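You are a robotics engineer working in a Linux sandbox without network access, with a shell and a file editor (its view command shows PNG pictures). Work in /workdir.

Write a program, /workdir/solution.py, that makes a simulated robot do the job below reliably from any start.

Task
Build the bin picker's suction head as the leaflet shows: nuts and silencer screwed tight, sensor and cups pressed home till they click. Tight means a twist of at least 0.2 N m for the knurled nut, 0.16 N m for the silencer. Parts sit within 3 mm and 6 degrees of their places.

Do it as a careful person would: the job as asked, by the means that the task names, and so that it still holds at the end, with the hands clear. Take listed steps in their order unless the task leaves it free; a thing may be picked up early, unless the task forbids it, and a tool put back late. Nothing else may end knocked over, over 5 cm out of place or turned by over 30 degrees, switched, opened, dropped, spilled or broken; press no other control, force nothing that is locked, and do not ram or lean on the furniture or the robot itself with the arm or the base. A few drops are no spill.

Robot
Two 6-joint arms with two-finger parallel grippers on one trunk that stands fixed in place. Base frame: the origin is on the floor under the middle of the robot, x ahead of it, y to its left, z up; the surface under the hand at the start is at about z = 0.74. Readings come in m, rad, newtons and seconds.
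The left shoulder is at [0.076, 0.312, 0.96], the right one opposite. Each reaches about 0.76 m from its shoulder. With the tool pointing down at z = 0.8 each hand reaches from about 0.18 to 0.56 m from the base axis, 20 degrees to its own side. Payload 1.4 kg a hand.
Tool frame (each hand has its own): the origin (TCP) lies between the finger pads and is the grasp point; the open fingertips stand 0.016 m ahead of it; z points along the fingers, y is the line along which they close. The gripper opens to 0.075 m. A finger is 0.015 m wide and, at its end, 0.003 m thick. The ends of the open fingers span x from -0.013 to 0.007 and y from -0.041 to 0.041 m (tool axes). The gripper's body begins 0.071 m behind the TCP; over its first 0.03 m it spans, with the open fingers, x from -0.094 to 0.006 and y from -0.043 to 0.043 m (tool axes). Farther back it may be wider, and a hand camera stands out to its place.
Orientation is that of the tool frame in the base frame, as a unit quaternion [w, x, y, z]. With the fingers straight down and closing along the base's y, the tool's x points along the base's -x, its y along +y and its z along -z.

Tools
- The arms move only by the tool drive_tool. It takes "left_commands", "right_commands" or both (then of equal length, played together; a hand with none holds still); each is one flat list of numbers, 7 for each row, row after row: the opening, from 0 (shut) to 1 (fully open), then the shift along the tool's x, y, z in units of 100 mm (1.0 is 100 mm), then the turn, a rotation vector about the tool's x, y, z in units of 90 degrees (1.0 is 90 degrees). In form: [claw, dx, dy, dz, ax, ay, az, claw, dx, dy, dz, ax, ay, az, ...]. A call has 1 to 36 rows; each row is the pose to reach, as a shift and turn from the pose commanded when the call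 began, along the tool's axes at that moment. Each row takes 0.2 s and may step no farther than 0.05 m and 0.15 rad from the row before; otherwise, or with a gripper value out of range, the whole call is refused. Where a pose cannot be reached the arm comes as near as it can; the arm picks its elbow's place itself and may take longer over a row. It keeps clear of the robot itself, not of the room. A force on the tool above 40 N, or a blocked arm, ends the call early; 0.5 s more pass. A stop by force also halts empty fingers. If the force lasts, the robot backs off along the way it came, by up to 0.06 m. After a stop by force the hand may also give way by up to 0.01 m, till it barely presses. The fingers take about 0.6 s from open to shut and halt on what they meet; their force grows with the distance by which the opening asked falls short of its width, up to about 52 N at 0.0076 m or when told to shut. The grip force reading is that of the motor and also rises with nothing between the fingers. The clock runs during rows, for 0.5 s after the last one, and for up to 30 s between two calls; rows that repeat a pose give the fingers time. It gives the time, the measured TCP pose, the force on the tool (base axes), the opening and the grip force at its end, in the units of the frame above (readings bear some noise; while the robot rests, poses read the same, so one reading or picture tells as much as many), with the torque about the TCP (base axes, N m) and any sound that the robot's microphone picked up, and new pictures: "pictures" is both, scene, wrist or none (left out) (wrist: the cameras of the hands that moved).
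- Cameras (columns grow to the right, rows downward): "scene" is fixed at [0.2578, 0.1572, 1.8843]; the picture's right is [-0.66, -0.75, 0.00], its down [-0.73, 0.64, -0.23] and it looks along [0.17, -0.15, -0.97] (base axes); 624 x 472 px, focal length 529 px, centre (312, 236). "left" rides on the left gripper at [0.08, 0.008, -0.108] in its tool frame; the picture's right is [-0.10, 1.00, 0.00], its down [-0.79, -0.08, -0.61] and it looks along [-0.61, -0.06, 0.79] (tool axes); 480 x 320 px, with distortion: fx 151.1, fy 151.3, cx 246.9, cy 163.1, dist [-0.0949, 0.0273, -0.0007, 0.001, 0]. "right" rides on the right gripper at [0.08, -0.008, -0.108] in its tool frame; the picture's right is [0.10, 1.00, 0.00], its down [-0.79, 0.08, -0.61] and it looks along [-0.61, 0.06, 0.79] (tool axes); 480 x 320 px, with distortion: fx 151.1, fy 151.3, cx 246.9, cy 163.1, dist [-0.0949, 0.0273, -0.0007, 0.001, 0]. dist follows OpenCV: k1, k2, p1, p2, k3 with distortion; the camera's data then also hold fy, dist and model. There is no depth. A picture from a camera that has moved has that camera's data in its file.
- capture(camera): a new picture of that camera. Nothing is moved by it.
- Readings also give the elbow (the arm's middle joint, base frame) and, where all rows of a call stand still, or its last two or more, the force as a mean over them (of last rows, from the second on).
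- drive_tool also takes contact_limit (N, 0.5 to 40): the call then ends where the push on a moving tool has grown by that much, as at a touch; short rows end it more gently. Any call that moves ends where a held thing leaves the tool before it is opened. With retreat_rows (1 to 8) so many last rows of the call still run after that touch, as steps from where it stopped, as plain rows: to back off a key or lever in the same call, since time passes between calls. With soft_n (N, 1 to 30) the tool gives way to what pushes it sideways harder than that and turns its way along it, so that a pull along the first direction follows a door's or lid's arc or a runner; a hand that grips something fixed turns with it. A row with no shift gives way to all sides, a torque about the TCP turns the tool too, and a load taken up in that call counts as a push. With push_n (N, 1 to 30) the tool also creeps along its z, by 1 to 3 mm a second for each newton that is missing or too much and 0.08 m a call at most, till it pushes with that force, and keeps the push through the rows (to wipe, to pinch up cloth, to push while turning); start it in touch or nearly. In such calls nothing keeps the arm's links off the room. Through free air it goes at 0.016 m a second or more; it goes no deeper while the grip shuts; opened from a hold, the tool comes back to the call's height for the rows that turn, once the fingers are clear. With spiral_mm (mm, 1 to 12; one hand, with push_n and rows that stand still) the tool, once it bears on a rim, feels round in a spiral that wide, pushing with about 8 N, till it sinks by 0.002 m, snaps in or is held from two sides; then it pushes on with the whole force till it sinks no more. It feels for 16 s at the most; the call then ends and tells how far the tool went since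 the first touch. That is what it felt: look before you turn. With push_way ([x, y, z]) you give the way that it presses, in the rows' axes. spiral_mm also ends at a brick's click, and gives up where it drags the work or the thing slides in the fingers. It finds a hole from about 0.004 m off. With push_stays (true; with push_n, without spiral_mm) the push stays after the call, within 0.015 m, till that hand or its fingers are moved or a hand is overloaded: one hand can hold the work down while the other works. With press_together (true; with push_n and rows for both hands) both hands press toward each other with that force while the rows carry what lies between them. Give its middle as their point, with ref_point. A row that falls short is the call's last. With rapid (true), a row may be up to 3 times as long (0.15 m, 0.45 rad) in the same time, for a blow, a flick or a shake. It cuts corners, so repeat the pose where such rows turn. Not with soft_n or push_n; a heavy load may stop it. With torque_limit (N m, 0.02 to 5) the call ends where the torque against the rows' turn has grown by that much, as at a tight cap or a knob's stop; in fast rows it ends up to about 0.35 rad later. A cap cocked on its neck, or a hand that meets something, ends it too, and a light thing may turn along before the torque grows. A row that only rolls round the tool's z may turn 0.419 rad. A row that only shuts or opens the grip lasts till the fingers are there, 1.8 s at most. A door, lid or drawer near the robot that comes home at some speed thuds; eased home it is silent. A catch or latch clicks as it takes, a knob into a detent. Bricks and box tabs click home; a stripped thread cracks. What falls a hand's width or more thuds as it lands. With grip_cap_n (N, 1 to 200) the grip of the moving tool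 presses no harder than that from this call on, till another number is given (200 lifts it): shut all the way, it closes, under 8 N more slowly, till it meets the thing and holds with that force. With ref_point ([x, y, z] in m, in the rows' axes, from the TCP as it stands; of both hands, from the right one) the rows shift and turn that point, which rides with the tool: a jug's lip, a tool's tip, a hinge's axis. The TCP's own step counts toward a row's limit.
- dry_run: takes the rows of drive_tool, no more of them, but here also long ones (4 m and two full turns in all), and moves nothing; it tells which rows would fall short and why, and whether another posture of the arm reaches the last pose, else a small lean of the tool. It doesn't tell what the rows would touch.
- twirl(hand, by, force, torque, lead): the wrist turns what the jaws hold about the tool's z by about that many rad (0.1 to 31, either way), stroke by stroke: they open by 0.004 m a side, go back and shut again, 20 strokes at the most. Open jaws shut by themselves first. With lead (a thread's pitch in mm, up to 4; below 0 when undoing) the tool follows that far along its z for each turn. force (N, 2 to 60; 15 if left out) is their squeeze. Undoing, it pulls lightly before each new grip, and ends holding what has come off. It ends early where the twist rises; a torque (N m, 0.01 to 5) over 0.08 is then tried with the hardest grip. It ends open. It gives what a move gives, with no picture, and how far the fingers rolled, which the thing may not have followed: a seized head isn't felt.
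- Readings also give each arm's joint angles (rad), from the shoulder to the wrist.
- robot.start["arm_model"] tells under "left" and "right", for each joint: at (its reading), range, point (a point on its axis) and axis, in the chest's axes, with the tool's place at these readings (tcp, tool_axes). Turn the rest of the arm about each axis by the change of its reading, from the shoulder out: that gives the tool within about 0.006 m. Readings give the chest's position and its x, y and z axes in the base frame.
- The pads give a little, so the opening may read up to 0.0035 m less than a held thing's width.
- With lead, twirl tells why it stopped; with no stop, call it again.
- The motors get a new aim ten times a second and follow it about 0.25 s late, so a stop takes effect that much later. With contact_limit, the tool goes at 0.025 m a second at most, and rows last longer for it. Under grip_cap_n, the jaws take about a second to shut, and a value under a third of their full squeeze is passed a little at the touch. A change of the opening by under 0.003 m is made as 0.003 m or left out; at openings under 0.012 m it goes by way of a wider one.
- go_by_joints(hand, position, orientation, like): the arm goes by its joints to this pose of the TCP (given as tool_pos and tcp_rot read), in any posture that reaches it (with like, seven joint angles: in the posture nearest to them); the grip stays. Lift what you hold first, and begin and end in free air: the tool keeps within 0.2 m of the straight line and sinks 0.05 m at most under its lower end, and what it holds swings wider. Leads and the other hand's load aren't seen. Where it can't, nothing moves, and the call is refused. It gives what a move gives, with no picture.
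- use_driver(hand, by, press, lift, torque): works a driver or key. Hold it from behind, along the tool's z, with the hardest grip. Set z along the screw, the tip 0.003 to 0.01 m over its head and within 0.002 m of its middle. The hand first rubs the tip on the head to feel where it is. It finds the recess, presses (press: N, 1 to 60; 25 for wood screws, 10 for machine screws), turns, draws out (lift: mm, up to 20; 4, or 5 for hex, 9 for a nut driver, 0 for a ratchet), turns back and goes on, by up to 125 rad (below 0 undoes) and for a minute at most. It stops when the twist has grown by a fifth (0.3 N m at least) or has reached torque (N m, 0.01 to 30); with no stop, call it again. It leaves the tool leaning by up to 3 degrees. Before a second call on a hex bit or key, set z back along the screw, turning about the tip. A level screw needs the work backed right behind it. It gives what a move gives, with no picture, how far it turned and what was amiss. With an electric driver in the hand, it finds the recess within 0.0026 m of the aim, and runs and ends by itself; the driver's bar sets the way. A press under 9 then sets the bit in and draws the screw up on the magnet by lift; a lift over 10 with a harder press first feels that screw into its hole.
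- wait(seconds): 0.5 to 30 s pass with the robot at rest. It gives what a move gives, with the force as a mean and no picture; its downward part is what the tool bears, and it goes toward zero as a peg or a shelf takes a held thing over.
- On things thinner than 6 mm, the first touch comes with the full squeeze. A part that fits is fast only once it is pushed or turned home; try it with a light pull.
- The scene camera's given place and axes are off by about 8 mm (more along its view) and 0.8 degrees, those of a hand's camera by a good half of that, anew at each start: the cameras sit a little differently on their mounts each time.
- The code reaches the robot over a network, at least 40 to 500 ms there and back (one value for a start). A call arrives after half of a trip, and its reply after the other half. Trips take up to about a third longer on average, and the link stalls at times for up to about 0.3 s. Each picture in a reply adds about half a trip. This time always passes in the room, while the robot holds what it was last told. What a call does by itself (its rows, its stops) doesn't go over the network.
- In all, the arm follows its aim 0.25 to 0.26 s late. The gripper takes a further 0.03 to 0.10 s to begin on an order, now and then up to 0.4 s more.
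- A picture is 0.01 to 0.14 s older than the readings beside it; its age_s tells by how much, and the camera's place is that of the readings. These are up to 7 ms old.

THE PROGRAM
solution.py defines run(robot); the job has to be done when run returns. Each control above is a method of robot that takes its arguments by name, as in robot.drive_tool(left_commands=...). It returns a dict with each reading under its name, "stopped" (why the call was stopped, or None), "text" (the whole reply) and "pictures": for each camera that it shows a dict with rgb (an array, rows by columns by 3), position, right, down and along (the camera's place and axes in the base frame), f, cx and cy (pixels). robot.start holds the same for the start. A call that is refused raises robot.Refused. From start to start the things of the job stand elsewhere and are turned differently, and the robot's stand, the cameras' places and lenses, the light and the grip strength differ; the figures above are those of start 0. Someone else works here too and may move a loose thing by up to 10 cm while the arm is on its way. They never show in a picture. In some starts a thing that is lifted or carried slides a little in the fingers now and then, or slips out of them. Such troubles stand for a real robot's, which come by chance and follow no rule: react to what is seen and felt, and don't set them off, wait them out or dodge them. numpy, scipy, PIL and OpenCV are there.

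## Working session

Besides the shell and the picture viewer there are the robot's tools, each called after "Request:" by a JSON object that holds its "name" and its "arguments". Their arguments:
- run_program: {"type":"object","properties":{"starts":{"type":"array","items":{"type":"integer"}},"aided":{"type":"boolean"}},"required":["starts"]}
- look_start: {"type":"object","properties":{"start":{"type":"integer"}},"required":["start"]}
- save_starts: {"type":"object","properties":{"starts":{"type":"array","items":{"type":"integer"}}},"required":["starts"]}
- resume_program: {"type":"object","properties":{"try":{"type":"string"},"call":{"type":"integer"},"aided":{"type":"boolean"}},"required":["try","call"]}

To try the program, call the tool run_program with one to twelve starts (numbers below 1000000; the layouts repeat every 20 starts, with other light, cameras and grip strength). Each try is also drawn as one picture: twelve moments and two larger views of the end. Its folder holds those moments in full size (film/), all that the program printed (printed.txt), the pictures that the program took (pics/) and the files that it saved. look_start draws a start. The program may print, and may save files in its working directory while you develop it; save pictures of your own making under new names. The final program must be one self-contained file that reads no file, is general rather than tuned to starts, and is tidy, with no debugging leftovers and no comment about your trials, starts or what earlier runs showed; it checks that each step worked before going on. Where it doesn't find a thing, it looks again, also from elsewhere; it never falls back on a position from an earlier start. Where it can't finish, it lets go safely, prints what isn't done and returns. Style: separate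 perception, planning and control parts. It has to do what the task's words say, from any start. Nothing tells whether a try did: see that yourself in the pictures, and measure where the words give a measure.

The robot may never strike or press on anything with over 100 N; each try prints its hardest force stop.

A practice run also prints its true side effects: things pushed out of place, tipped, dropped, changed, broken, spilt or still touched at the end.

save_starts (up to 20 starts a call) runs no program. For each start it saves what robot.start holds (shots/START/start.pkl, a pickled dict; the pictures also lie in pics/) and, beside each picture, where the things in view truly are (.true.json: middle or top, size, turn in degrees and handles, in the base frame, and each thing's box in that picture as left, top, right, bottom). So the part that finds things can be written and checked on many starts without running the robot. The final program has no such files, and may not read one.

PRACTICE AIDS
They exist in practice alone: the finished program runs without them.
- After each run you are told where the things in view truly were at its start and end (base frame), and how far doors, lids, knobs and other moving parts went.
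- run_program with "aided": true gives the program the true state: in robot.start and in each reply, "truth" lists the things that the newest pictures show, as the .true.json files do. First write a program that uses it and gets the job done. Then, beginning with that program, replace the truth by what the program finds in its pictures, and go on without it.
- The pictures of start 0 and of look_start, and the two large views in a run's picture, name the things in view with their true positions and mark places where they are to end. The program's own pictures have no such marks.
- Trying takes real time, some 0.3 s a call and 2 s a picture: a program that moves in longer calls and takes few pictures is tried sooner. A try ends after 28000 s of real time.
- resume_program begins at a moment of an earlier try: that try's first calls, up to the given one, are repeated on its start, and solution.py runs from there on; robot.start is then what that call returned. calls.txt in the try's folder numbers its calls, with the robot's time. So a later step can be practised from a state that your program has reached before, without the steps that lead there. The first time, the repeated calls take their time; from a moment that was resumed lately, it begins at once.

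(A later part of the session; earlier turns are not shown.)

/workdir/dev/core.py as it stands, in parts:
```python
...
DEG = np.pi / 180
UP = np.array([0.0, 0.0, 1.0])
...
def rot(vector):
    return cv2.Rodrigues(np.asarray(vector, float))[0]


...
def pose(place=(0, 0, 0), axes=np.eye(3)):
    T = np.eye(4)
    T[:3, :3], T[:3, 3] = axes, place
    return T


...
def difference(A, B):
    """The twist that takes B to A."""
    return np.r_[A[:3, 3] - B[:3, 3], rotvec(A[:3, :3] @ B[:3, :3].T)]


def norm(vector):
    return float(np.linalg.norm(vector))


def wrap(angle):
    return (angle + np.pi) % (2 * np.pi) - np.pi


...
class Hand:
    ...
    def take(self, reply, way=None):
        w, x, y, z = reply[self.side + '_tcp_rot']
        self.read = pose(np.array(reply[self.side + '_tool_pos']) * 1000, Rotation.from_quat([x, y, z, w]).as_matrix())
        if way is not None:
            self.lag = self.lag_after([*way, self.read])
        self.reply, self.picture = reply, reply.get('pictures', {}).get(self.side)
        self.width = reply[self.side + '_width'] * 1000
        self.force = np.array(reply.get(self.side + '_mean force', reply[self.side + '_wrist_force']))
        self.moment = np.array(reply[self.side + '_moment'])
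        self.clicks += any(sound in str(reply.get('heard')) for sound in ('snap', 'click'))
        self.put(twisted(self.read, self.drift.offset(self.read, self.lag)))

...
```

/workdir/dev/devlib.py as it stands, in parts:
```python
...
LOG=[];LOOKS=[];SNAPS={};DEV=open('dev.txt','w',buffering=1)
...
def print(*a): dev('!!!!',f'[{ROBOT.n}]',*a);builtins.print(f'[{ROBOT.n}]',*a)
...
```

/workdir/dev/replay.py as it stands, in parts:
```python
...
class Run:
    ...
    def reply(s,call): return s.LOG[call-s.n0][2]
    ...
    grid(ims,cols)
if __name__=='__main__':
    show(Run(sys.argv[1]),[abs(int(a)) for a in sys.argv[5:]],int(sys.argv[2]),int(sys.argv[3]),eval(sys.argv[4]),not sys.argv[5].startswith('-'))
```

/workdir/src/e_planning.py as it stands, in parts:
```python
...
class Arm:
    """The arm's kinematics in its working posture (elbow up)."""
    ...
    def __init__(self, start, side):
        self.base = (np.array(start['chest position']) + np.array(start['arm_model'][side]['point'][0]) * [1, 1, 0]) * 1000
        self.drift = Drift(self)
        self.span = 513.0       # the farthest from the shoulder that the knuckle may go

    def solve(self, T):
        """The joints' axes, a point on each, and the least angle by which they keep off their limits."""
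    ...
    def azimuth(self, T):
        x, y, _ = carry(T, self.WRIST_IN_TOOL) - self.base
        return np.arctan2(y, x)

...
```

Request:
{"name": "run_program", "arguments": {"starts": [0,1,2,4,6,7,8,16], "aided": true}}

```text
start 0: the program ran to its end; ended at 470 s after 128 calls; force stops 0; side effects: none; picture: runs/019_start0/film.png
truly, at the start (base frame, m): filter cartridge middle [0.476, -0.18, 0.757], turned -90.0 degrees; filter cartridge middle [0.476, -0.264, 0.757], turned -90.0 degrees; filter cartridge middle [0.476, -0.306, 0.757], turned -90.0 degrees; filter cartridge middle [0.476, -0.39, 0.757], turned -90.0 degrees; ejector nozzle middle [0.476, -0.222, 0.764], turned -90.0 degrees; gasket middle [0.581, -0.305, 0.756], turned -90.0 degrees; cup plate middle [0.581, 0.405, 0.769], turned -90.0 degrees; knurled nut middle [0.474, 0.149, 0.748], turned -90.0 degrees; knurled nut middle [0.425, 0.202, 0.748], turned -63.0 degrees; silencer middle [0.431, -0.02, 0.758], turned -59.0 degrees; proximity sensor middle [0.476, -0.348, 0.766], turned -90.0 degrees; large suction cup middle [0.476, 0.478, 0.763], turned -90.0 degrees; small suction cup middle [0.476, 0.416, 0.763], turned -90.0 degrees; small suction cup middle [0.476, 0.292, 0.763], turned -90.0 degrees; large suction cup middle [0.476, 0.354, 0.763], turned -90.0 degrees
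truly, at the end (base frame, m): ejector nozzle middle [0.566, 0.21, 0.808], turned -48.0 degrees; gasket middle [0.565, 0.05, 0.806], turned -90.0 degrees; cup plate middle [0.565, 0.051, 0.823], turned -90.0 degrees; knurled nut middle [0.474, 0.149, 0.748], turned -90.0 degrees; knurled nut middle [0.566, 0.154, 0.832], turned -85.0 degrees; silencer middle [0.431, -0.02, 0.758], turned -59.0 degrees; proximity sensor middle [0.476, -0.348, 0.766], turned -90.0 degrees; large suction cup middle [0.476, 0.478, 0.763], turned -90.0 degrees; small suction cup middle [0.476, 0.416, 0.763], turned -90.0 degrees; large suction cup middle [0.476, 0.354, 0.763], turned -90.0 degrees; leaflet middle [0.822, 0.073, 0.873], turned -84.0 degrees
[63] Trying again, as the left arm was stopped: stopped in row 10 (left hand): the held thing left the tool; the commanded pose is now the measured one.
[127] Trying again, as the left arm was stopped: stopped in row 16 (left hand): the held thing left the tool; the commanded pose is now the measured one.
Traceback (most recent call last):
  File "solution.py", line 1575, in run
    try: globals().get('exp',_run)(robot)
         ~~~~~~~~~~~~~~~~~~~~~~~~~^^^^^^^
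  File "solution.py", line 1477, in run
    job.build()
    ~~~~~~~~~^^
  File "solution.py", line 1461, in build
    self.fit_part(*self.to_do[0])
    ~~~~~~~~~~~~~^^^^^^^^^^^^^^^^
  File "solution.py", line 1587, in g
    def g(self,*a,**k): before(self,*a,**k);return f(self,*a,**k)
                                                   ~^^^^^^^^^^^^^
  File "solution.py", line 1426, in fit_part
    thing = sorted((thing for thing in self.bench.all(kind) if not thing.fitted), key=lambda thing: thing.place[1])[places.index(y)]
            ~~~~~~~~~~~~~~~~~~~~~~~~~~~~~~~~~~~~~~~~~~~~~~~~~~~~~~~~~~~~~~~~~~~~~~~~~~~~~~~~~~~~~~~~~~~~~~~~~~~~~~~^^^^^^^^^^^^^^^^^
IndexError: list index out of range

start 1: the program ran to its end; ended at 493 s after 139 calls; force stops 0; side effects: none; picture: runs/019_start1/film.png
truly, at the start (base frame, m): filter cartridge middle [0.476, -0.18, 0.757], turned -90.0 degrees; filter cartridge middle [0.476, -0.264, 0.757], turned -90.0 degrees; filter cartridge middle [0.476, -0.306, 0.757], turned -90.0 degrees; filter cartridge middle [0.476, -0.39, 0.757], turned -90.0 degrees; ejector nozzle middle [0.476, -0.222, 0.764], turned -90.0 degrees; gasket middle [0.581, -0.305, 0.756], turned -90.0 degrees; cup plate middle [0.581, 0.405, 0.769], turned -90.0 degrees; knurled nut middle [0.405, 0.077, 0.748], turned -57.0 degrees; knurled nut middle [0.473, 0.224, 0.748], turned -53.0 degrees; silencer middle [0.372, -0.047, 0.758], turned -90.0 degrees; proximity sensor middle [0.476, -0.348, 0.766], turned -90.0 degrees; large suction cup middle [0.476, 0.478, 0.763], turned -90.0 degrees; small suction cup middle [0.476, 0.416, 0.763], turned -90.0 degrees; small suction cup middle [0.476, 0.292, 0.763], turned -90.0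 degrees; large suction cup middle [0.476, 0.354, 0.763], turned -90.0 degrees
truly, at the end (base frame, m): ejector nozzle middle [0.566, 0.21, 0.808], turned -47.0 degrees; gasket middle [0.566, 0.049, 0.806], turned -90.0 degrees; cup plate middle [0.565, 0.051, 0.823], turned -90.0 degrees; knurled nut middle [0.405, 0.077, 0.748], turned -57.0 degrees; knurled nut middle [0.566, 0.154, 0.832], turned -79.0 degrees; silencer middle [0.372, -0.047, 0.758], turned -90.0 degrees; proximity sensor middle [0.476, -0.348, 0.766], turned -90.0 degrees; large suction cup middle [0.476, 0.478, 0.763], turned -90.0 degrees; small suction cup middle [0.476, 0.416, 0.763], turned -90.0 degrees; small suction cup middle [0.476, 0.292, 0.763], turned -90.0 degrees; large suction cup middle [0.476, 0.354, 0.763], turned -90.0 degrees; leaflet middle [0.85, 0.12, 0.873], turned -97.0 degrees
[138] Trying again, as the left arm was stopped: stopped in row 19 (left hand): the held thing left the tool; the commanded pose is now the measured one.
Traceback (most recent call last):
  File "solution.py", line 1575, in run
    try: globals().get('exp',_run)(robot)
         ~~~~~~~~~~~~~~~~~~~~~~~~~^^^^^^^
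  File "solution.py", line 1477, in run
    job.build()
    ~~~~~~~~~^^
  File "solution.py", line 1461, in build
    self.fit_part(*self.to_do[0])
    ~~~~~~~~~~~~~^^^^^^^^^^^^^^^^
  File "solution.py", line 1587, in g
    def g(self,*a,**k): before(self,*a,**k);return f(self,*a,**k)
                                                   ~^^^^^^^^^^^^^
  File "solution.py", line 1426, in fit_part
    thing = sorted((thing for thing in self.bench.all(kind) if not thing.fitted), key=lambda thing: thing.place[1])[places.index(y)]
            ~~~~~~~~~~~~~~~~~~~~~~~~~~~~~~~~~~~~~~~~~~~~~~~~~~~~~~~~~~~~~~~~~~~~~~~~~~~~~~~~~~~~~~~~~~~~~~~~~~~~~~~^^^^^^^^^^^^^^^^^
IndexError: list index out of range

start 2: the program ran to its end; ended at 511 s after 132 calls; force stops 0; side effects: none; picture: runs/019_start2/film.png
truly, at the start (base frame, m): filter cartridge middle [0.476, -0.18, 0.757], turned -90.0 degrees; filter cartridge middle [0.476, -0.264, 0.757], turned -90.0 degrees; filter cartridge middle [0.476, -0.306, 0.757], turned -90.0 degrees; filter cartridge middle [0.476, -0.39, 0.757], turned -90.0 degrees; ejector nozzle middle [0.476, -0.222, 0.764], turned -90.0 degrees; gasket middle [0.581, -0.305, 0.756], turned -90.0 degrees; cup plate middle [0.581, 0.405, 0.769], turned -90.0 degrees; knurled nut middle [0.438, 0.041, 0.748], turned -125.0 degrees; knurled nut middle [0.501, 0.127, 0.748], turned -125.0 degrees; silencer middle [0.492, -0.056, 0.758], turned -105.0 degrees; proximity sensor middle [0.476, -0.348, 0.766], turned -90.0 degrees; large suction cup middle [0.476, 0.478, 0.763], turned -90.0 degrees; small suction cup middle [0.476, 0.416, 0.763], turned -90.0 degrees; small suction cup middle [0.476, 0.292, 0.763], turned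 -90.0 degrees; large suction cup middle [0.476, 0.354, 0.763], turned -90.0 degrees
truly, at the end (base frame, m): ejector nozzle middle [0.566, 0.21, 0.808], turned -48.0 degrees; gasket middle [0.566, 0.05, 0.806], turned -90.0 degrees; cup plate middle [0.566, 0.051, 0.823], turned -90.0 degrees; knurled nut middle [0.438, 0.041, 0.748], turned -125.0 degrees; knurled nut middle [0.566, 0.154, 0.832], turned -152.0 degrees; silencer middle [0.492, -0.056, 0.758], turned -105.0 degrees; proximity sensor middle [0.476, -0.348, 0.766], turned -90.0 degrees; large suction cup middle [0.476, 0.478, 0.763], turned -90.0 degrees; small suction cup middle [0.476, 0.416, 0.763], turned -90.0 degrees; small suction cup middle [0.476, 0.292, 0.763], turned -90.0 degrees; leaflet middle [0.744, -0.028, 0.873], turned -87.0 degrees
[131] Trying again, as the left arm was stopped: stopped in row 17 (left hand): the held thing left the tool; the commanded pose is now the measured one.
Traceback (most recent call last):
  File "solution.py", line 1575, in run
    try: globals().get('exp',_run)(robot)
         ~~~~~~~~~~~~~~~~~~~~~~~~~^^^^^^^
  File "solution.py", line 1477, in run
    job.build()
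    ~~~~~~~~~^^
  File "solution.py", line 1461, in build
    self.fit_part(*self.to_do[0])
    ~~~~~~~~~~~~~^^^^^^^^^^^^^^^^
  File "solution.py", line 1587, in g
    def g(self,*a,**k): before(self,*a,**k);return f(self,*a,**k)
                                                   ~^^^^^^^^^^^^^
  File "solution.py", line 1426, in fit_part
    thing = sorted((thing for thing in self.bench.all(kind) if not thing.fitted), key=lambda thing: thing.place[1])[places.index(y)]
            ~~~~~~~~~~~~~~~~~~~~~~~~~~~~~~~~~~~~~~~~~~~~~~~~~~~~~~~~~~~~~~~~~~~~~~~~~~~~~~~~~~~~~~~~~~~~~~~~~~~~~~~^^^^^^^^^^^^^^^^^
IndexError: list index out of range

start 4: the program ran to its end; ended at 1029 s after 286 calls; force stops 1, the hardest at 40 N; side effects: sh cup4 is still touched; picture: runs/019_start4/film.png
truly, at the start (base frame, m): filter cartridge middle [0.476, -0.18, 0.757], turned -90.0 degrees; filter cartridge middle [0.476, -0.264, 0.757], turned -90.0 degrees; filter cartridge middle [0.476, -0.306, 0.757], turned -90.0 degrees; filter cartridge middle [0.476, -0.391, 0.757], turned -93.0 degrees; ejector nozzle middle [0.476, -0.222, 0.764], turned -90.0 degrees; gasket middle [0.581, -0.305, 0.756], turned -90.0 degrees; cup plate middle [0.581, 0.405, 0.769], turned -90.0 degrees; knurled nut middle [0.457, 0.08, 0.748], turned -65.0 degrees; knurled nut middle [0.43, 0.186, 0.748], turned -112.0 degrees; silencer middle [0.503, -0.053, 0.758], turned -94.0 degrees; proximity sensor middle [0.476, -0.348, 0.766], turned -90.0 degrees; large suction cup middle [0.476, 0.478, 0.763], turned -90.0 degrees; small suction cup middle [0.476, 0.416, 0.763], turned -90.0 degrees; small suction cup middle [0.476, 0.292, 0.763], turned -90.0 degrees; large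 suction cup middle [0.476, 0.354, 0.763], turned -90.0 degrees
truly, at the end (base frame, m): gasket middle [0.566, 0.051, 0.806], turned -90.0 degrees; cup plate middle [0.565, 0.051, 0.823], turned -90.0 degrees; knurled nut middle [0.566, -0.054, 0.832], turned -106.0 degrees; knurled nut middle [0.566, 0.154, 0.832], turned -136.0 degrees; silencer middle [0.566, 0.21, 0.822], turned -65.0 degrees; proximity sensor middle [0.566, -0.11, 0.81], turned -63.0 degrees; large suction cup middle [0.476, 0.478, 0.763], turned -90.0 degrees; small suction cup middle [0.565, 0.071, 0.845], turned -141.0 degrees; small suction cup middle [0.566, 0.031, 0.845], turned -117.0 degrees; large suction cup middle [0.567, -0.012, 0.847], turned -160.0 degrees; leaflet middle [0.804, -0.028, 0.873], turned -103.0 degrees
[284] Trying again, as the left arm was stopped: stopped in row 7 (left hand): the arm was blocked; the commanded pose is now the measured one.
[286] Stopped, as the left arm was stopped: stopped in row 5 (left hand): the force on the tool passed its limit at 40 N (the readings are from after the stop); the commanded pose is now the measured one. Not done: [('large cup', -60), ('large cup', 60)].

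start 6: the program ran to its end; ended at 548 s after 143 calls; force stops 0; side effects: none; picture: runs/019_start6/film.png
truly, at the start (base frame, m): filter cartridge middle [0.476, -0.18, 0.757], turned -90.0 degrees; filter cartridge middle [0.475, -0.265, 0.757], turned -87.0 degrees; filter cartridge middle [0.476, -0.306, 0.757], turned -90.0 degrees; filter cartridge middle [0.476, -0.39, 0.757], turned -90.0 degrees; ejector nozzle middle [0.476, -0.222, 0.764], turned -90.0 degrees; gasket middle [0.581, -0.305, 0.756], turned -90.0 degrees; cup plate middle [0.581, 0.405, 0.769], turned -90.0 degrees; knurled nut middle [0.451, 0.041, 0.748], turned -56.0 degrees; knurled nut middle [0.5, 0.148, 0.748], turned -81.0 degrees; silencer middle [0.347, 0.009, 0.758], turned -109.0 degrees; proximity sensor middle [0.476, -0.348, 0.766], turned -90.0 degrees; large suction cup middle [0.476, 0.478, 0.763], turned -90.0 degrees; small suction cup middle [0.476, 0.416, 0.763], turned -90.0 degrees; small suction cup middle [0.476, 0.292, 0.763], turned -90.0 degrees; large suction cup middle [0.476, 0.354, 0.763], turned -90.0 degrees
truly, at the end (base frame, m): ejector nozzle middle [0.566, 0.21, 0.808], turned -48.0 degrees; gasket middle [0.565, 0.049, 0.806], turned -90.0 degrees; cup plate middle [0.565, 0.05, 0.823], turned -90.0 degrees; knurled nut middle [0.451, 0.041, 0.748], turned -56.0 degrees; knurled nut middle [0.566, 0.154, 0.832], turned -100.0 degrees; silencer middle [0.347, 0.009, 0.758], turned -109.0 degrees; proximity sensor middle [0.476, -0.348, 0.766], turned -90.0 degrees; large suction cup middle [0.476, 0.478, 0.763], turned -90.0 degrees; small suction cup middle [0.476, 0.416, 0.763], turned -90.0 degrees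; small suction cup middle [0.476, 0.292, 0.763], turned -90.0 degrees; large suction cup middle [0.476, 0.354, 0.763], turned -90.0 degrees; leaflet middle [0.81, 0.019, 0.873], turned -99.0 degrees
[142] Trying again, as the left arm was stopped: stopped in row 18 (left hand): the held thing left the tool; the commanded pose is now the measured one.
Traceback (most recent call last):
  File "solution.py", line 1575, in run
    try: globals().get('exp',_run)(robot)
         ~~~~~~~~~~~~~~~~~~~~~~~~~^^^^^^^
  File "solution.py", line 1477, in run
    job.build()
    ~~~~~~~~~^^
  File "solution.py", line 1461, in build
    self.fit_part(*self.to_do[0])
    ~~~~~~~~~~~~~^^^^^^^^^^^^^^^^
  File "solution.py", line 1587, in g
    def g(self,*a,**k): before(self,*a,**k);return f(self,*a,**k)
                                                   ~^^^^^^^^^^^^^
  File "solution.py", line 1426, in fit_part
    thing = sorted((thing for thing in self.bench.all(kind) if not thing.fitted), key=lambda thing: thing.place[1])[places.index(y)]
            ~~~~~~~~~~~~~~~~~~~~~~~~~~~~~~~~~~~~~~~~~~~~~~~~~~~~~~~~~~~~~~~~~~~~~~~~~~~~~~~~~~~~~~~~~~~~~~~~~~~~~~~^^^^^^^^^^^^^^^^^
IndexError: list index out of range

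start 7: the program ran to its end; ended at 1118 s after 303 calls; force stops 0; side effects: none; picture: runs/019_start7/film.png
truly, at the start (base frame, m): filter cartridge middle [0.476, -0.18, 0.757], turned -90.0 degrees; filter cartridge middle [0.476, -0.264, 0.757], turned -90.0 degrees; filter cartridge middle [0.476, -0.306, 0.757], turned -90.0 degrees; filter cartridge middle [0.476, -0.39, 0.757], turned -90.0 degrees; ejector nozzle middle [0.476, -0.222, 0.764], turned -90.0 degrees; gasket middle [0.581, -0.305, 0.756], turned -90.0 degrees; cup plate middle [0.581, 0.405, 0.769], turned -90.0 degrees; knurled nut middle [0.461, 0.092, 0.748], turned -106.0 degrees; knurled nut middle [0.526, 0.186, 0.748], turned -82.0 degrees; silencer middle [0.428, -0.113, 0.758], turned -94.0 degrees; proximity sensor middle [0.476, -0.348, 0.766], turned -90.0 degrees; large suction cup middle [0.476, 0.478, 0.763], turned -90.0 degrees; small suction cup middle [0.476, 0.416, 0.763], turned -90.0 degrees; small suction cup middle [0.476, 0.292, 0.763], turned -90.0 degrees; large suction cup middle [0.476, 0.354, 0.763], turned -90.0 degrees
truly, at the end (base frame, m): gasket middle [0.565, 0.05, 0.806], turned -90.0 degrees; cup plate middle [0.565, 0.049, 0.823], turned -90.0 degrees; knurled nut middle [0.566, -0.054, 0.832], turned -150.0 degrees; knurled nut middle [0.566, 0.154, 0.832], turned -118.0 degrees; silencer middle [0.566, 0.21, 0.822], turned -56.0 degrees; proximity sensor middle [0.566, -0.11, 0.81], turned -62.0 degrees; large suction cup middle [0.389, 0.011, 0.757], turned -153.0 degrees; small suction cup middle [0.565, 0.069, 0.845], turned -140.0 degrees; small suction cup middle [0.565, 0.029, 0.845], turned -117.0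 degrees; large suction cup middle [0.565, -0.011, 0.845], turned -148.0 degrees
[299] Trying again, as the left arm was stopped: stopped in row 4 (left hand): the arm was blocked; the commanded pose is now the measured one.
[303] Stopped, as the large cup does not stand where it was set down. Not done: [('large cup', 60)].

start 8: the program ran to its end; ended at 452 s after 125 calls; force stops 0; side effects: none; picture: runs/019_start8/film.png
truly, at the start (base frame, m): filter cartridge middle [0.476, -0.18, 0.757], turned -90.0 degrees; filter cartridge middle [0.476, -0.264, 0.757], turned -90.0 degrees; filter cartridge middle [0.476, -0.306, 0.757], turned -90.0 degrees; filter cartridge middle [0.476, -0.39, 0.757], turned -90.0 degrees; ejector nozzle middle [0.476, -0.222, 0.764], turned -90.0 degrees; gasket middle [0.585, -0.306, 0.756], turned -90.0 degrees; cup plate middle [0.581, 0.405, 0.769], turned -90.0 degrees; knurled nut middle [0.395, 0.089, 0.748], turned -62.0 degrees; knurled nut middle [0.477, 0.095, 0.748], turned -121.0 degrees; silencer middle [0.419, -0.017, 0.758], turned -109.0 degrees; proximity sensor middle [0.476, -0.348, 0.766], turned -90.0 degrees; large suction cup middle [0.476, 0.478, 0.763], turned -90.0 degrees; small suction cup middle [0.476, 0.416, 0.763], turned -90.0 degrees; small suction cup middle [0.476, 0.292, 0.763], turned -90.0 degrees; large suction cup middle [0.476, 0.354, 0.763], turned -90.0 degrees
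truly, at the end (base frame, m): ejector nozzle middle [0.566, 0.209, 0.808], turned -50.0 degrees; gasket middle [0.566, 0.05, 0.806], turned -90.0 degrees; cup plate middle [0.565, 0.05, 0.823], turned -90.0 degrees; knurled nut middle [0.395, 0.089, 0.748], turned -62.0 degrees; knurled nut middle [0.566, 0.154, 0.832], turned -135.0 degrees; silencer middle [0.419, -0.017, 0.758], turned -109.0 degrees; proximity sensor middle [0.476, -0.348, 0.766], turned -90.0 degrees; large suction cup middle [0.476, 0.478, 0.763], turned -90.0 degrees; small suction cup middle [0.476, 0.416, 0.763], turned -90.0 degrees; small suction cup middle [0.476, 0.292, 0.763], turned -90.0 degrees; large suction cup middle [0.476, 0.354, 0.763], turned -90.0 degrees; leaflet middle [0.789, -0.034, 0.873], turned -87.0 degrees
[124] Trying again, as the left arm was stopped: stopped in row 19 (left hand): the held thing left the tool; the commanded pose is now the measured one.
Traceback (most recent call last):
  File "solution.py", line 1575, in run
    try: globals().get('exp',_run)(robot)
         ~~~~~~~~~~~~~~~~~~~~~~~~~^^^^^^^
  File "solution.py", line 1477, in run
    job.build()
    ~~~~~~~~~^^
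  File "solution.py", line 1461, in build
    self.fit_part(*self.to_do[0])
    ~~~~~~~~~~~~~^^^^^^^^^^^^^^^^
  File "solution.py", line 1587, in g
    def g(self,*a,**k): before(self,*a,**k);return f(self,*a,**k)
                                                   ~^^^^^^^^^^^^^
  File "solution.py", line 1426, in fit_part
    thing = sorted((thing for thing in self.bench.all(kind) if not thing.fitted), key=lambda thing: thing.place[1])[places.index(y)]
            ~~~~~~~~~~~~~~~~~~~~~~~~~~~~~~~~~~~~~~~~~~~~~~~~~~~~~~~~~~~~~~~~~~~~~~~~~~~~~~~~~~~~~~~~~~~~~~~~~~~~~~~^^^^^^^^^^^^^^^^^
IndexError: list index out of range

start 16: the program ran to its end; ended at 1215 s after 317 calls; force stops 0; side effects: sh cup3 is still touched; picture: runs/019_start16/film.png
truly, at the start (base frame, m): filter cartridge middle [0.526, -0.23, 0.757], turned -90.0 degrees; filter cartridge middle [0.526, -0.314, 0.757], turned -90.0 degrees; filter cartridge middle [0.526, -0.356, 0.757], turned -90.0 degrees; filter cartridge middle [0.526, -0.44, 0.757], turned -90.0 degrees; ejector nozzle middle [0.526, -0.272, 0.764], turned -90.0 degrees; gasket middle [0.631, -0.355, 0.756], turned -90.0 degrees; cup plate middle [0.631, 0.355, 0.769], turned -90.0 degrees; knurled nut middle [0.477, 0.108, 0.748], turned -96.0 degrees; knurled nut middle [0.497, 0.057, 0.748], turned -103.0 degrees; silencer middle [0.57, -0.175, 0.758], turned -108.0 degrees; proximity sensor middle [0.526, -0.398, 0.766], turned -90.0 degrees; large suction cup middle [0.526, 0.428, 0.763], turned -90.0 degrees; small suction cup middle [0.526, 0.366, 0.763], turned -90.0 degrees; small suction cup middle [0.526, 0.242, 0.763], turned -90.0 degrees; large suction cup middle [0.526, 0.304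, 0.763], turned -90.0 degrees
truly, at the end (base frame, m): gasket middle [0.616, 0.0, 0.806], turned -90.0 degrees; cup plate middle [0.616, 0.0, 0.823], turned -90.0 degrees; knurled nut middle [0.616, 0.104, 0.832], turned -118.0 degrees; knurled nut middle [0.616, -0.104, 0.832], turned -148.0 degrees; silencer middle [0.616, 0.16, 0.822], turned -61.0 degrees; proximity sensor middle [0.616, -0.16, 0.81], turned -65.0 degrees; large suction cup middle [0.526, 0.428, 0.763], turned -90.0 degrees; small suction cup middle [0.526, 0.366, 0.763], turned -90.0 degrees; small suction cup middle [0.402, 0.003, 0.757], turned -113.0 degrees; large suction cup middle [0.526, 0.304, 0.763], turned -90.0 degrees; leaflet middle [0.801, -0.037, 0.873], turned -85.0 degrees
[297] Trying again, as the left arm was stopped: stopped in row 14 (left hand): the arm was blocked; the commanded pose is now the measured one.
[308] Trying again, as the jaws closed to 18 mm on the small cup.
[312] Trying again, as the jaws closed to 18 mm on the small cup.
[317] Trying again, as the jaws closed to 18 mm on the small cup.
[317] Stopped, as the jaws closed to 18 mm on the small cup. Not done: [('small cup', -20), ('small cup', 20), ('large cup', -60), ('large cup', 60)].
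```

```bash
cd /workdir/runs; f(){ sed 's/STOP stopped in/STOP/; s/; the commanded pose is now the measured one//; s/ Mz=[^ ]*//' | cut -c1-190 | grep -v "TEXT \['stopped"; }; echo S0; grep -A0 "^\[\(5[89]\|6[0-9]\)\]\|!!!! \[63\|recover" 019_start0/dev.txt | f | head -14; echo S4; awk '/fit \(.large cup., -60/,0' 019_start4/dev.txt | grep -v "^      load" | f | tail -n +7; echo S7;  awk '/fit \(.large cup., 60/,0' 019_start7/dev.txt | f | tail -n +6
```

```text
S0
[58] r release q=0.89 sur=[-0.2 0.0 -0.1] gasket:0.93 w=31.5 F=[1.3 1.9 0.3] off=[1.4 1.8 4.0] [0.2 -0.4 0.1] TRUE=[565  50 806] 0/-90 e-t=[-0.0 -0.1 0.0]
--
[59] r move w=31.5 F=[-0.8 0.4 0.6] off=[-0.7 0.6 2.1] [-0.1 -0.1 -0.2]
[60] l move q=0.90 sur=[0.2 0.8 3.0] plate:0.75 w=64.6 F=[-1.4 0.0 1.4] off=[0.8 0.9 2.2] [-0.3 -0.5 -0.2] TRUE=[581 405 769] 0/-90 e-t=[-0.2 -0.1 -0.0]
[61] l settle q=0.95 sur=[0.1 0.9 0.5] plate:0.75 w=64.6 F=[-0.9 0.8 1.2] off=[0.3 0.5 0.1] [-0.2 -0.0 -0.2] TRUE=[581 405 769] 0/-90 e-t=[-0.1 -0.0 0.1]
[62] l pick q=0.95 sur=[0.0 0.1 0.0] plate:0.76 w=48.1 F=[-0.7 0.2 0.7] TRUE=[581 405 769] 0/-90 e-t=[-0.1 0.1 0.2]
[63] l move w=0.0 F=[-2.5 -0.8 -0.8] off=[30.3 332.1 25.5] [0.6 -3.9 -0.2] STOP row 10 (left hand): the held thing left the tool
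--
!!!! [63] Trying again, as the left arm was stopped: stopped in row 10 (left hand): the held thing left the tool.
######## recover (None,) call 63 t=202 cpu=31 real=268
[64] l move q=0.92 sur=[0.2 1.4 1.3]  w=74.5 F=[12.0 1.7 1.7] off=[0.7 1.0 3.5] [-0.5 -0.4 -0.1]
--
[65] l move q=0.89 sur=[-0.1 0.4 0.1] plate:0.77 w=64.6 F=[1.4 0.1 1.7] off=[-2.7 2.2 -4.1] [0.1 0.2 0.2] TRUE=[579 406 769] 0/-91 e-t=[0.2 0.7 0.0]
[66] l settle q=0.95 sur=[-0.1 -0.2 0.3] plate:0.74 w=64.6 F=[0.1 -0.4 0.9] off=[-0.5 -0.6 -2.3] [-0.1 0.4 0.0] TRUE=[579 406 769] 0/-91 e-t=[0.1 0.7 0.3]
S4
[280] l settle q=0.75 sur=[-0.2 -0.2 0.7]  w=34.6 F=[-0.7 0.9 -0.5] off=[0.9 -0.1 2.9] [-0.1 -0.1 0.0] TRUE=[566  -9 864] 1/-159 e-t=[0.5 -1.7 -0.1]
[281] l enter q=0.75 sur=[0.1 -0.3 0.6]  w=34.6 F=[-0.6 0.8 0.9] off=[0.7 -0.1 -3.2] [0.2 0.6 0.1] TRUE=[566  -9 850] 0/-159 e-t=[-0.0 -1.5 -0.3]
[282] l press_home w=34.6 F=[4.6 -2.1 3.9] off=[0.4 0.3 1.3] [-0.0 -0.3 0.2]
[283] l press_home w=34.6 F=[-5.0 3.0 13.3] off=[-0.4 1.0 -1.2] [0.3 0.4 0.4]
[284] l press_home w=34.2 F=[-2.2 1.3 18.3] off=[0.4 -1.5 0.1] [-0.6 0.0 -0.0] STOP row 7 (left hand): the arm was blocked
      TEXT ['heard: snap', 'stops so far: 1', 'stopped in row 7 (left hand): the arm was blocked']
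!!!! [284] Trying again, as the left arm was stopped: stopped in row 7 (left hand): the arm was blocked.
######## recover (None,) call 284 t=1026 cpu=59 real=1165
[285] l recover w=34.2 F=[-10.8 2.9 -8.2] off=[1.9 1.9 -24.0] [1.8 0.7 0.7]
      TEXT ['stops so far: 1']
[286] l move w=34.2 F=[-7.5 3.2 0.2] off=[168.7 -9.7 78.2] [3.5 -1.0 1.2] STOP row 5 (left hand): the force on the tool passed its limit at 40 N (the readings are from after the stop)
      TEXT ['heard: pop', 'stops so far: 2, the hardest at 40 N', 'stopped in row 5 (left hand): the force on the tool passed its limit at 40 N (the readings are from after the stop)']
!!!! [286] Stopped, as the left arm was stopped: stopped in row 5 (left hand): the force on the tool passed its limit at 40 N (the readings are from after the stop). Not done: [('large cup',
######## end call 286 t=1029 cpu=59 real=1171
S7
[290] l move q=0.54 sur=[-1.1 -1.1 -1.4]  w=34.7 F=[8.6 -3.8 1.7] off=[-1.6 -2.6 -0.2] [-0.0 -0.3 0.0] TRUE=[564 108 876] 2/-154 e-t=[-0.0 -1.1 -1.2]
      load q=0.87 moved=[0.1 0.1 -0.5] [-0.0 -0.0 0.0] foot=[565.4 103.4 857.3] rv=[0.1 -0.3 -63.4] e-t=[0.1 -1.0 -1.7]
[291] l settle q=0.68 sur=[0.4 0.5 0.3]  w=34.7 F=[-0.1 -0.2 0.7] off=[1.2 1.9 1.0] [-0.1 -0.0 0.3] TRUE=[566 112 864] 2/-154 e-t=[0.8 -0.6 -2.0]
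      load q=0.91 moved=[0.0 0.0 -0.3] [0.0 0.0 0.0] foot=[568.1 107.8 844.7] rv=[-0.1 -0.1 -63.1] e-t=[0.8 -0.6 -2.3]
[292] l settle q=0.67 sur=[0.7 1.4 -0.3]  w=34.7 F=[0.7 0.6 -1.0] off=[1.3 2.0 2.8] [-0.1 -0.0 0.2] TRUE=[566 112 866] 2/-154 e-t=[0.8 -0.5 -2.2]
      load q=0.91 moved=[0.0 0.0 0.0] [-0.0 -0.0 -0.0] foot=[568.1 107.9 846.8] rv=[-0.0 -0.1 -63.2] e-t=[0.8 -0.5 -2.2]
[293] l enter q=0.69 sur=[0.7 0.6 0.9]  w=34.7 F=[-0.6 0.0 2.9] off=[0.8 1.3 0.4] [0.0 -0.0 0.1] TRUE=[566 112 855] 2/-154 e-t=[0.3 -1.1 -1.6]
      load q=0.91 moved=[0.0 0.0 0.0] [-0.0 -0.0 -0.0] foot=[567.6 107.3 836.4] rv=[0.1 -0.0 -63.3] e-t=[0.3 -1.1 -1.6]
[294] l press_home w=34.7 F=[6.5 -1.3 9.0] off=[1.0 1.0 7.6] [-0.1 -0.2 0.4]
[295] l press_home w=34.7 F=[-0.9 0.3 15.5] off=[0.4 1.8 4.3] [0.0 -0.3 0.1]
[296] l press_home w=34.7 F=[-2.8 1.1 19.5] off=[-0.3 1.8 2.6] [0.2 0.1 0.1]
[297] l press_home w=34.6 F=[-0.4 0.0 24.2] off=[-2.8 3.0 -0.7] [0.4 0.3 0.1]
[298] l press_home w=34.6 F=[-1.6 1.0 26.0] off=[-2.5 3.1 -4.5] [0.8 1.0 0.2]
[299] l press_home w=34.7 F=[1.7 0.2 27.9] off=[4.4 0.3 7.4] [-0.4 -1.5 0.2] STOP row 4 (left hand): the arm was blocked
      TEXT ['stops so far: 1', 'stopped in row 4 (left hand): the arm was blocked']
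!!!! [299] Trying again, as the left arm was stopped: stopped in row 4 (left hand): the arm was blocked.
######## recover (None,) call 299 t=1107 cpu=61 real=1219
[300] l recover w=34.7 F=[-3.1 0.6 -0.2] off=[-6.5 3.0 -14.5] [1.1 2.5 0.1]
      TEXT ['stops so far: 1']
      TEXT ['stops so far: 1']
[301] l move q=1.00 sur=[3.3 2.8 -0.9]  w=34.7 F=[0.1 0.6 0.6] off=[-10.0 9.4 -14.4] [2.0 2.6 0.2] TRUE=[386  14 760] 4/-153 e-t=[2.0 -1.0 -2.6]
      load q=0.91 moved=[-0.1 -0.1 1.2] [-0.0 -0.0 0.0] foot=[388.0 10.8 741.7] rv=[0.4 3.4 -62.9] e-t=[2.0 -1.1 -1.4]
[302] l set_down w=34.7 F=[-0.7 0.9 4.9] off=[-7.0 6.4 0.8] [1.6 1.6 0.1]
      TEXT ['stops so far: 1']
      TEXT ['stops so far: 1']
[303] l release q=1.00 sur=[0.2 0.8 -0.1] large cup:0.19 w=54.7 F=[1.1 -0.7 -0.7] off=[0.9 0.0 0.7] [0.3 0.6 -0.2] TRUE=[389  11 757] 0/-153 e-t=[10.3 -8.3 0.0]
!!!! [303] Stopped, as the large cup does not stand where it was set down. Not done: [('large cup', 60)].
######## end call 303 t=1118 cpu=61 real=1230
```

```bash
cd /workdir/runs && f(){ sed 's/STOP stopped in/STOP/; s/; the commanded pose is now the measured one//; s/ Mz=[^ ]*//' | cut -c1-170 | grep -v "TEXT \['stop"; }; awk '/fit \(.small cup., -20/,0' 019_start16/dev.txt | grep -v "^      load" | f | head -34; cd ../dev; python3 - <<'EOF'
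from replay import *
from scipy.spatial.transform import Rotation as R
def rd(p,s):
    w,x,y,z=p[s+'_tcp_rot'];return pose(np.array(p[s+'_tool_pos'])*1e3,R.from_quat([x,y,z,w]).as_matrix())
for s,c0,c1 in((4,280,284),(7,292,299),(16,293,297)):
    r=Run(f'019_start{s}');cmd=rd(r.reply(c0),'left');print('start',s)
    for c in range(c0+1,c1+1):
        rows=np.array(r.LOG[c][1]['left_commands']).reshape(-1,7);p=r.reply(c)
        k=int(p['stopped'].split('row ')[1].split()[0])-1 if p['stopped'] else -1
        cmd=cmd@pose(rows[k,1:4]*100,rot(rows[k,4:]*90*DEG));d=difference(cmd,rd(p,'left'))
        print(c,len(rows),k,round(p['time_s']-r.reply(c-1)['time_s'],1),d[:3],round(norm(d[:3])),d[3:]/DEG,p['left_wrist_force'],p['left_joint angles'],p.get('heard'))
EOF
```

```text
######## fit ('small cup', -20) call 287 t=1121 cpu=62 real=1220
---- pick small cup [529.6 241.0 746.0] l c=2.9 ln=48 h=-7>[-30]
[288] r move w=26.6 F=[0.1 -0.3 0.2] off=[2.3 -0.4 1.3] [0.0 -0.1 -0.2]
[289] l move q=0.98 sur=[1.0 0.2 1.6] small cup:1.00 w=40.3 F=[-0.3 0.3 1.1] off=[-0.5 -0.9 -1.1] [-0.4 0.2 -0.3] TRUE=[526 242 763] 0/-90 e-t=[-0.2 0.1 0.0]
[290] l settle q=0.97 sur=[-0.2 -0.1 -0.2] small cup:0.86 w=40.3 F=[-0.4 0.7 1.3] off=[-2.0 -0.6 -2.5] [0.2 0.6 0.0] TRUE=[526 242 763] 0/-90 e-t=[-0.2 0.2 0.0]
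[291] l settle q=1.00 sur=[-0.1 -0.6 -0.1] small cup:0.78 w=40.3 F=[-0.4 -0.5 -0.1] off=[0.2 -1.3 -0.7] [0.0 0.2 -0.0] TRUE=[526 242 763] 0/-90 e-t=[-0.2 0.4 0.0]
[292] l pick q=1.00 sur=[-0.1 0.2 -0.2] small cup:0.75 w=25.2 F=[0.1 -0.2 -0.4] TRUE=[526 241 763] 2/-91 e-t=[-0.1 1.5 0.3]
[293] l move q=0.83 sur=[-0.3 0.5 0.7]  w=25.6 F=[-2.9 1.7 -0.7] off=[0.5 0.3 5.1] [-0.1 0.4 0.6] TRUE=[617 -19 880] 1/-113 e-t=[-1.1 -1.2 0.0]
[294] l settle q=0.95 sur=[-0.3 0.6 -0.3]  w=25.6 F=[-0.6 -0.6 0.0] off=[0.0 -0.3 -3.0] [-0.3 0.2 -0.2] TRUE=[616 -20 858] 1/-114 e-t=[-0.6 -0.9 0.0]
[295] l enter q=0.97 sur=[0.7 0.3 0.6]  w=25.6 F=[-0.3 0.6 1.5] off=[0.0 -0.5 -6.7] [-0.1 0.0 -0.1] TRUE=[616 -20 846] 1/-114 e-t=[-0.5 -1.1 0.3]
[296] l press_home w=25.6 F=[-2.3 1.5 3.8] off=[0.5 -0.9 0.7] [-0.2 0.0 -0.2]
[297] l press_home w=25.6 F=[-0.9 0.4 13.6] off=[1.5 -0.5 2.0] [-0.5 -0.6 0.5] STOP row 14 (left hand): the arm was blocked
!!!! [297] Trying again, as the left arm was stopped: stopped in row 14 (left hand): the arm was blocked.
######## recover (None,) call 297 t=1155 cpu=65 real=1255
[298] l recover w=25.6 F=[-0.4 -0.1 -2.4] off=[-2.5 1.0 -7.6] [0.7 1.1 -0.2]
[299] l move q=0.89 sur=[0.2 0.7 -0.8]  w=25.6 F=[-1.0 0.7 0.8] off=[-5.6 5.1 -6.4] [0.5 0.8 -0.7] TRUE=[392   7 767] 3/-114 e-t=[-0.1 -1.4 -1.5]
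[300] l set_down w=25.6 F=[-0.5 0.0 1.7] off=[2.3 -1.8 2.9] [0.1 -0.2 0.2]
[301] l release q=0.97 sur=[0.4 0.4 0.6] small cup:0.80 w=45.4 F=[-0.2 0.6 -1.9] off=[1.7 -0.6 4.4] [0.2 0.2 0.1] TRUE=[400   2 757] 0/-113 e-t=[0.5 -1.3 0.0]
######## fit ('small cup', -20) call 301 t=1166 cpu=65 real=1266
---- pick small cup [402.5 0.3 740.0] r c=2.5 ln=45 h=41>[26]
[302] l move w=45.4 F=[-2.3 -0.6 -1.1] off=[0.5 0.6 2.4] [0.3 -0.0 0.1]
[303] r move q=0.94 sur=[0.1 -0.8 1.5] small cup:0.71 w=39.6 F=[1.6 2.1 1.1] off=[3.6 -2.8 1.5] [-0.3 0.7 -0.0] TRUE=[400   2 757] 0/-113 e-t=[0.6 -0.5 0.4]
[304] r settle q=0.99 sur=[1.3 -0.4 -1.9] small cup:0.67 w=39.6 F=[0.2 -0.4 1.1] off=[2.6 -2.2 -3.8] [-0.2 -0.4 -0.1] TRUE=[400   2 757] 0/-113 e-t=[0.2 -0.3 -0.4]
[305] r settle q=0.93 sur=[-0.4 0.1 -0.6] small cup:0.64 w=39.6 F=[0.0 -0.9 -1.1] off=[1.7 -0.2 -0.0] [-0.3 -0.2 -0.1] TRUE=[400   2 757] 0/-113 e-t=[0.0 -0.2 -0.6]
[306] r settle q=0.97 sur=[0.3 -0.3 -0.0] small cup:0.67 w=39.6 F=[4.1 2.3 -2.8] off=[2.6 0.4 0.9] [-0.1 -0.3 -0.1] TRUE=[400   2 757] 0/-113 e-t=[-0.0 -0.2 -0.2]
[307] r settle q=0.97 sur=[-0.1 0.0 -0.1] small cup:0.67 w=39.6 F=[3.7 2.4 -2.4] off=[1.1 0.2 0.2] [-0.2 0.2 -0.0] TRUE=[400   2 757] 0/-113 e-t=[0.0 -0.2 -0.3]
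[308] r pick q=0.99 sur=[-0.6 0.6 0.0] small cup:0.35 w=17.6 F=[0.3 -0.0 0.1] TRUE=[400   2 757] 0/-113 e-t=[0.0 -0.2 0.0]
!!!! [308] Trying again, as the jaws closed to 18 mm on the small cup.
######## recover (None,) call 308 t=1188 cpu=67 real=1282
######## fit ('small cup', -20) call 309 t=1191 cpu=67 real=1284
---- pick small cup [402.1 1.4 740.0] r c=2.5 ln=45 h=41>[26]
[310] r move q=0.95 sur=[-0.2 -0.1 1.2] small cup:0.56 w=39.6 F=[-0.8 0.1 1.0] off=[1.1 -0.7 -0.1] [-0.3 0.1 0.0] TRUE=[401   2 757] 0/-113 e-t=[-0.7 0.5 0.3]
[311] r settle q=0.97 sur=[0.4 0.0 0.1] small cup:0.69 w=39.6 F=[0.8 0.9 1.1] off=[0.7 -0.6 -1.7] [-0.2 -0.2 -0.2] TRUE=[401   2 757] 0/-113 e-t=[-0.8 0.5 -0.4]
[312] r pick q=1.00 sur=[-0.2 -0.0 -0.2] small cup:0.26 w=17.6 F=[-0.7 -0.9 1.3] TRUE=[401   3 757] 0/-113 e-t=[-0.8 -0.5 0.0]
start 4
281 12 -1 3.2 [-6.7 6.3 -13.5] 16 [1.6 2.2 0.7] [-0.6, 0.8, 0.9] [0.438, 0.939, 0.0, 1.052, 0.52, 1.131, -0.433] None
282 4 -1 1.6 [-8.3 7.7 -19.4] 22 [2.1 3.1 0.6] [2.7, -1.2, 4.0] [0.44, 0.929, 0.0, 1.094, 0.475, 1.133, -0.436] None
283 12 -1 3.0 [-42.5 30.5 -79.4] 95 [8.5 11.8 1.3] [-4.6, 2.5, 13.9] [0.44, 0.939, 0.0, 1.079, 0.496, 1.138, -0.433] None
284 7 6 2.5 [-65.3 46.6 -108.1] 135 [13.1 16.8 1.8] [1.9, -0.6, -0.1] [0.438, 0.935, 0.0, 1.089, 0.471, 1.122, -0.428] snap
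start 7
293 9 -1 2.7 [-5.9 3.3 -10.4] 12 [0.8 2.2 0.2] [-0.6, 0.0, 2.9] [0.332, 0.871, 0.0, 0.983, 0.855, 1.379, -0.377] None
294 4 -1 1.8 [-9.4 3.3 -23.4] 25 [1.2 3.1 -0.2] [6.1, -1.0, 7.4] [0.332, 0.867, 0.0, 0.993, 0.845, 1.379, -0.375] None
295 10 -1 2.7 [-38.1 15.0 -66.7] 78 [4.8 11.4 0.1] [-0.7, 0.2, 15.5] [0.332, 0.862, 0.0, 1.016, 0.826, 1.381, -0.379] None
296 6 -1 1.9 [-54.0 22.1 -86.6] 104 [6.6 15.3 0.4] [-2.5, 0.7, 20.0] [0.332, 0.871, 0.0, 1.005, 0.836, 1.381, -0.377] None
297 5 -1 1.7 [-67.2 27.6 -99.4] 123 [8.0 18.7 0.4] [0.3, 0.1, 23.6] [0.332, 0.864, 0.0, 1.031, 0.822, 1.382, -0.377] None
298 5 -1 1.7 [-78.1 32.0 -106.9] 136 [8.9 20.7 0.3] [-2.2, 0.1, 25.3] [0.332, 0.883, 0.0, 1.011, 0.838, 1.388, -0.377] None
299 4 3 2.0 [-96.1 39.2 -127.3] 164 [11.2 25.4 0.2] [-0.8, 1.4, 1.7] [0.33, 0.857, 0.0, 1.019, 0.805, 1.381, -0.375] None
start 16
294 5 -1 2.9 [-0.8 0.3 1.2] 2 [0.1 -0.1 0.0] [-0.6, -0.6, 0.0] [0.524, 0.979, 0.0, 0.944, 0.382, 1.564, -0.033] None
295 10 -1 3.1 [-8.1 6.9 -13.5] 17 [1.5 3.0 0.1] [-0.3, 0.6, 1.5] [0.529, 0.993, 0.0, 0.965, 0.353, 1.571, -0.033] None
296 4 -1 2.0 [-12.0 8.1 -25.9] 30 [2.3 3.9 0.5] [-2.1, 1.6, 3.9] [0.529, 0.997, 0.0, 0.96, 0.354, 1.571, -0.031] None
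297 14 13 4.1 [-56.8 32.4 -101.1] 120 [9.2 16.3 -0.2] [0.3, 0.4, 0.9] [0.529, 0.988, 0.0, 0.979, 0.333, 1.578, -0.024] None
```

```bash
cd /workdir/dev; cat > j1.py <<'EOF'
from replay import *
from scipy.spatial.transform import Rotation as R
def rd(p,s):
    w,x,y,z=p[s+'_tcp_rot'];return pose(np.array(p[s+'_tool_pos'])*1e3,R.from_quat([x,y,z,w]).as_matrix())
def joints(arm,T):
    ax,pt,_=arm.solve(T);out=np.cross(ax[1],UP)
    ang=lambda v:np.arctan2(v@out,v[2])
    a,b,c=ang(pt[2]-pt[1]),ang(pt[3]-pt[2]),ang(pt[4]-pt[3])
    return np.array([arm.azimuth(T),a,b-a,wrap(c-b),np.arcsin(T[:3,2]@ax[1])])
def go(run,c0,c1,side='left'):
    r=Run(run);cmd=rd(r.reply(c0),side);arm=Arm(r.reply(r.n0) if 'arm_model' in r.reply(r.n0) else Run('019_start16').reply(0),side);print(run)
    for c in range(c0+1,c1+1):
        rows=np.array(r.LOG[c-r.n0][1][side+'_commands']).reshape(-1,7);p=r.reply(c)
        k=int(p['stopped'].split('row ')[1].split()[0])-1 if p['stopped'] else len(rows)-1
        meas=rd(r.reply(c-1) if p['stopped'] else p,side)
        for kk in ([k-1,k] if p['stopped'] else [k]):
            T=cmd@pose(rows[kk,1:4]*100,rot(rows[kk,4:]*90*DEG))
            print(c,kk+1,len(rows),(joints(arm,T)-joints(arm,meas)).round(3).tolist(),p.get(side+'_mean force',p[side+'_wrist_force']),'STOP' if p['stopped'] else '',p.get('heard'))
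        cmd=T
if __name__=='__main__':
    for s,c0,c1 in((4,280,284),(7,292,299),(16,293,297)): go(f'019_start{s}',c0,c1)
EOF
python3 j1.py; grep -h -B1 "heard: snap" ../runs/01[89]_start*/dev.txt | grep press_home | cut -c1-70; grep -h -- "---- pick \(sensor\|small\|large\)" ../runs/01[89]_start*/dev.txt | cut -c10-80 | tr '\n' ';'
```

```text
019_start4
281 12 12 [0.002, 0.011, 0.014, 0.02, 0.013] [-0.6, 0.8, 0.9]  None
282 4 4 [0.002, 0.025, 0.004, 0.034, 0.013] [4.62, -2.09, 3.92]  None
283 12 12 [0.002, 0.096, 0.054, 0.102, 0.051] [-5.03, 3.02, 13.35]  None
284 6 7 [0.002, 0.128, 0.09, 0.135, 0.073] [-2.24, 1.33, 18.31] STOP snap
284 7 7 [0.002, 0.128, 0.09, 0.135, 0.073] [-2.24, 1.33, 18.31] STOP snap
019_start7
293 9 9 [0.002, 0.018, -0.001, 0.023, 0.001] [-0.6, 0.0, 2.9]  None
294 4 4 [-0.0, 0.03, 0.026, 0.003, 0.001] [6.54, -1.28, 9.04]  None
295 10 10 [-0.002, 0.1, 0.05, 0.066, 0.015] [-0.93, 0.31, 15.52]  None
296 6 6 [-0.001, 0.129, 0.076, 0.085, 0.023] [-2.81, 1.13, 19.49]  None
297 5 5 [-0.001, 0.161, 0.074, 0.119, 0.027] [-0.43, 0.01, 24.23]  None
298 5 5 [-0.0, 0.167, 0.102, 0.123, 0.029] [-1.6, 0.97, 25.97]  None
299 3 4 [0.0, 0.174, 0.127, 0.132, 0.034] [1.69, 0.21, 27.87] STOP None
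299 4 4 [0.0, 0.174, 0.127, 0.132, 0.034] [1.69, 0.21, 27.87] STOP None
019_start16
294 5 5 [-0.001, -0.006, 0.005, 0.0, 0.003] [-0.6, -0.6, 0.0]  None
295 10 10 [0.004, 0.011, -0.0, 0.048, -0.004] [-0.3, 0.6, 1.5]  None
296 4 4 [0.0, 0.022, 0.018, 0.039, 0.006] [-2.28, 1.52, 3.77]  None
297 13 14 [-0.001, 0.096, 0.074, 0.145, 0.004] [-0.95, 0.43, 13.61] STOP None
297 14 14 [-0.001, 0.096, 0.074, 0.145, 0.004] [-0.95, 0.43, 13.61] STOP None
[257] r press_home w=16.8 F=[-2.2 -1.0 17.1] Mz=-0.04 off=[-1.6 -0.6 -
[268] l press_home w=25.7 F=[-3.4 1.6 17.5] Mz=-0.01 off=[-2.6 1.0 -3.
[284] l press_home w=25.4 F=[-2.4 1.0 18.9] Mz=0.01 off=[-2.1 0.5 -2.1
[299] l press_home w=34.3 F=[-3.0 1.4 18.0] Mz=-0.01 off=[-3.0 1.2 -5.
[312] l press_home w=34.3 F=[-2.0 0.3 17.6] Mz=0.00 off=[-1.3 1.4 -3.4
[286] r press_home w=16.6 F=[-1.0 -0.7 21.2] Mz=0.05 off=[-4.5 0.7 -8.
[243] r press_home w=16.6 F=[0.1 0.6 16.5] Mz=0.00 off=[-2.4 -1.1 -6.3
[257] l press_home w=25.6 F=[-2.9 1.4 14.9] Mz=0.00 off=[-1.8 2.2 -1.5
[274] l press_home w=25.6 F=[-4.3 2.0 18.7] Mz=-0.01 off=[-3.0 1.1 -2.
[284] l press_home w=34.2 F=[-2.2 1.3 18.3] Mz=0.03 off=[0.4 -1.5 0.1]
[252] r press_home w=16.7 F=[-2.7 -0.5 17.9] Mz=-0.01 off=[-1.1 -1.0 -
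[263] l press_home w=25.7 F=[-0.2 -0.2 17.6] Mz=-0.02 off=[-3.1 0.6 -6
[275] l press_home w=25.4 F=[1.0 -0.4 18.3] Mz=0.00 off=[-2.0 0.5 -6.3
[285] l press_home w=34.4 F=[-2.5 0.1 16.7] Mz=0.06 off=[-2.2 1.4 -7.0
 sensor [475.5 -349.5 744.0] r c=0.7 ln=24 h=-7>[21]; small cup [479.4 293.6 746.0] l c=1.3 ln=33 h=-1>[-28]; small cup [480.3 418.4 746.0] l c=1.2 ln=30 h=16>[-34]; large cup [479.6 355.9 746.0] l c=2.1 ln=39 h=8>[-51]; large cup [480.7 480.3 746.0] l c=1.3 ln=27 h=23>[-41]; sensor [526.3 -400.8 744.0] r c=1.2 ln=30 h=-12>[14]; small cup [529.6 241.0 746.0] l c=2.9 ln=48 h=-7>[-30]; small cup [402.5 0.3 740.0] r c=2.5 ln=45 h=41>[26]; small cup [402.1 1.4 740.0] r c=2.5 ln=45 h=41>[26]; small cup [402.3 2.1 740.0] r c=2.5 ln=45 h=41>[26]; sensor [480.6 -344.7 744.0] r c=0.5 ln=21 h=-6>[21]; small cup [476.1 296.9 746.0] l c=1.9 ln=39 h=-0>[-28]; small cup [475.2 421.3 746.0] l c=1.7 ln=36 h=16>[-34]; large cup [475.4 358.8 746.0] l c=3.2 ln=48 h=8>[-61]; sensor [475.2 -351.6 744.0] r c=0.9 ln=27 h=-7>[20]; small cup [478.5 288.8 746.0] l c=1.2 ln=30 h=-2>[-28]; small cup [478.8 412.9 746.0] l c=1.0 ln=27 h=15>[-35]; large cup [478.7 350.9 746.0] l c=1.8 ln=36 h=7>[-52]; large cup [479.6 475.1 746.0] l c=1.2 ln=24 h=23>[-41];
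```

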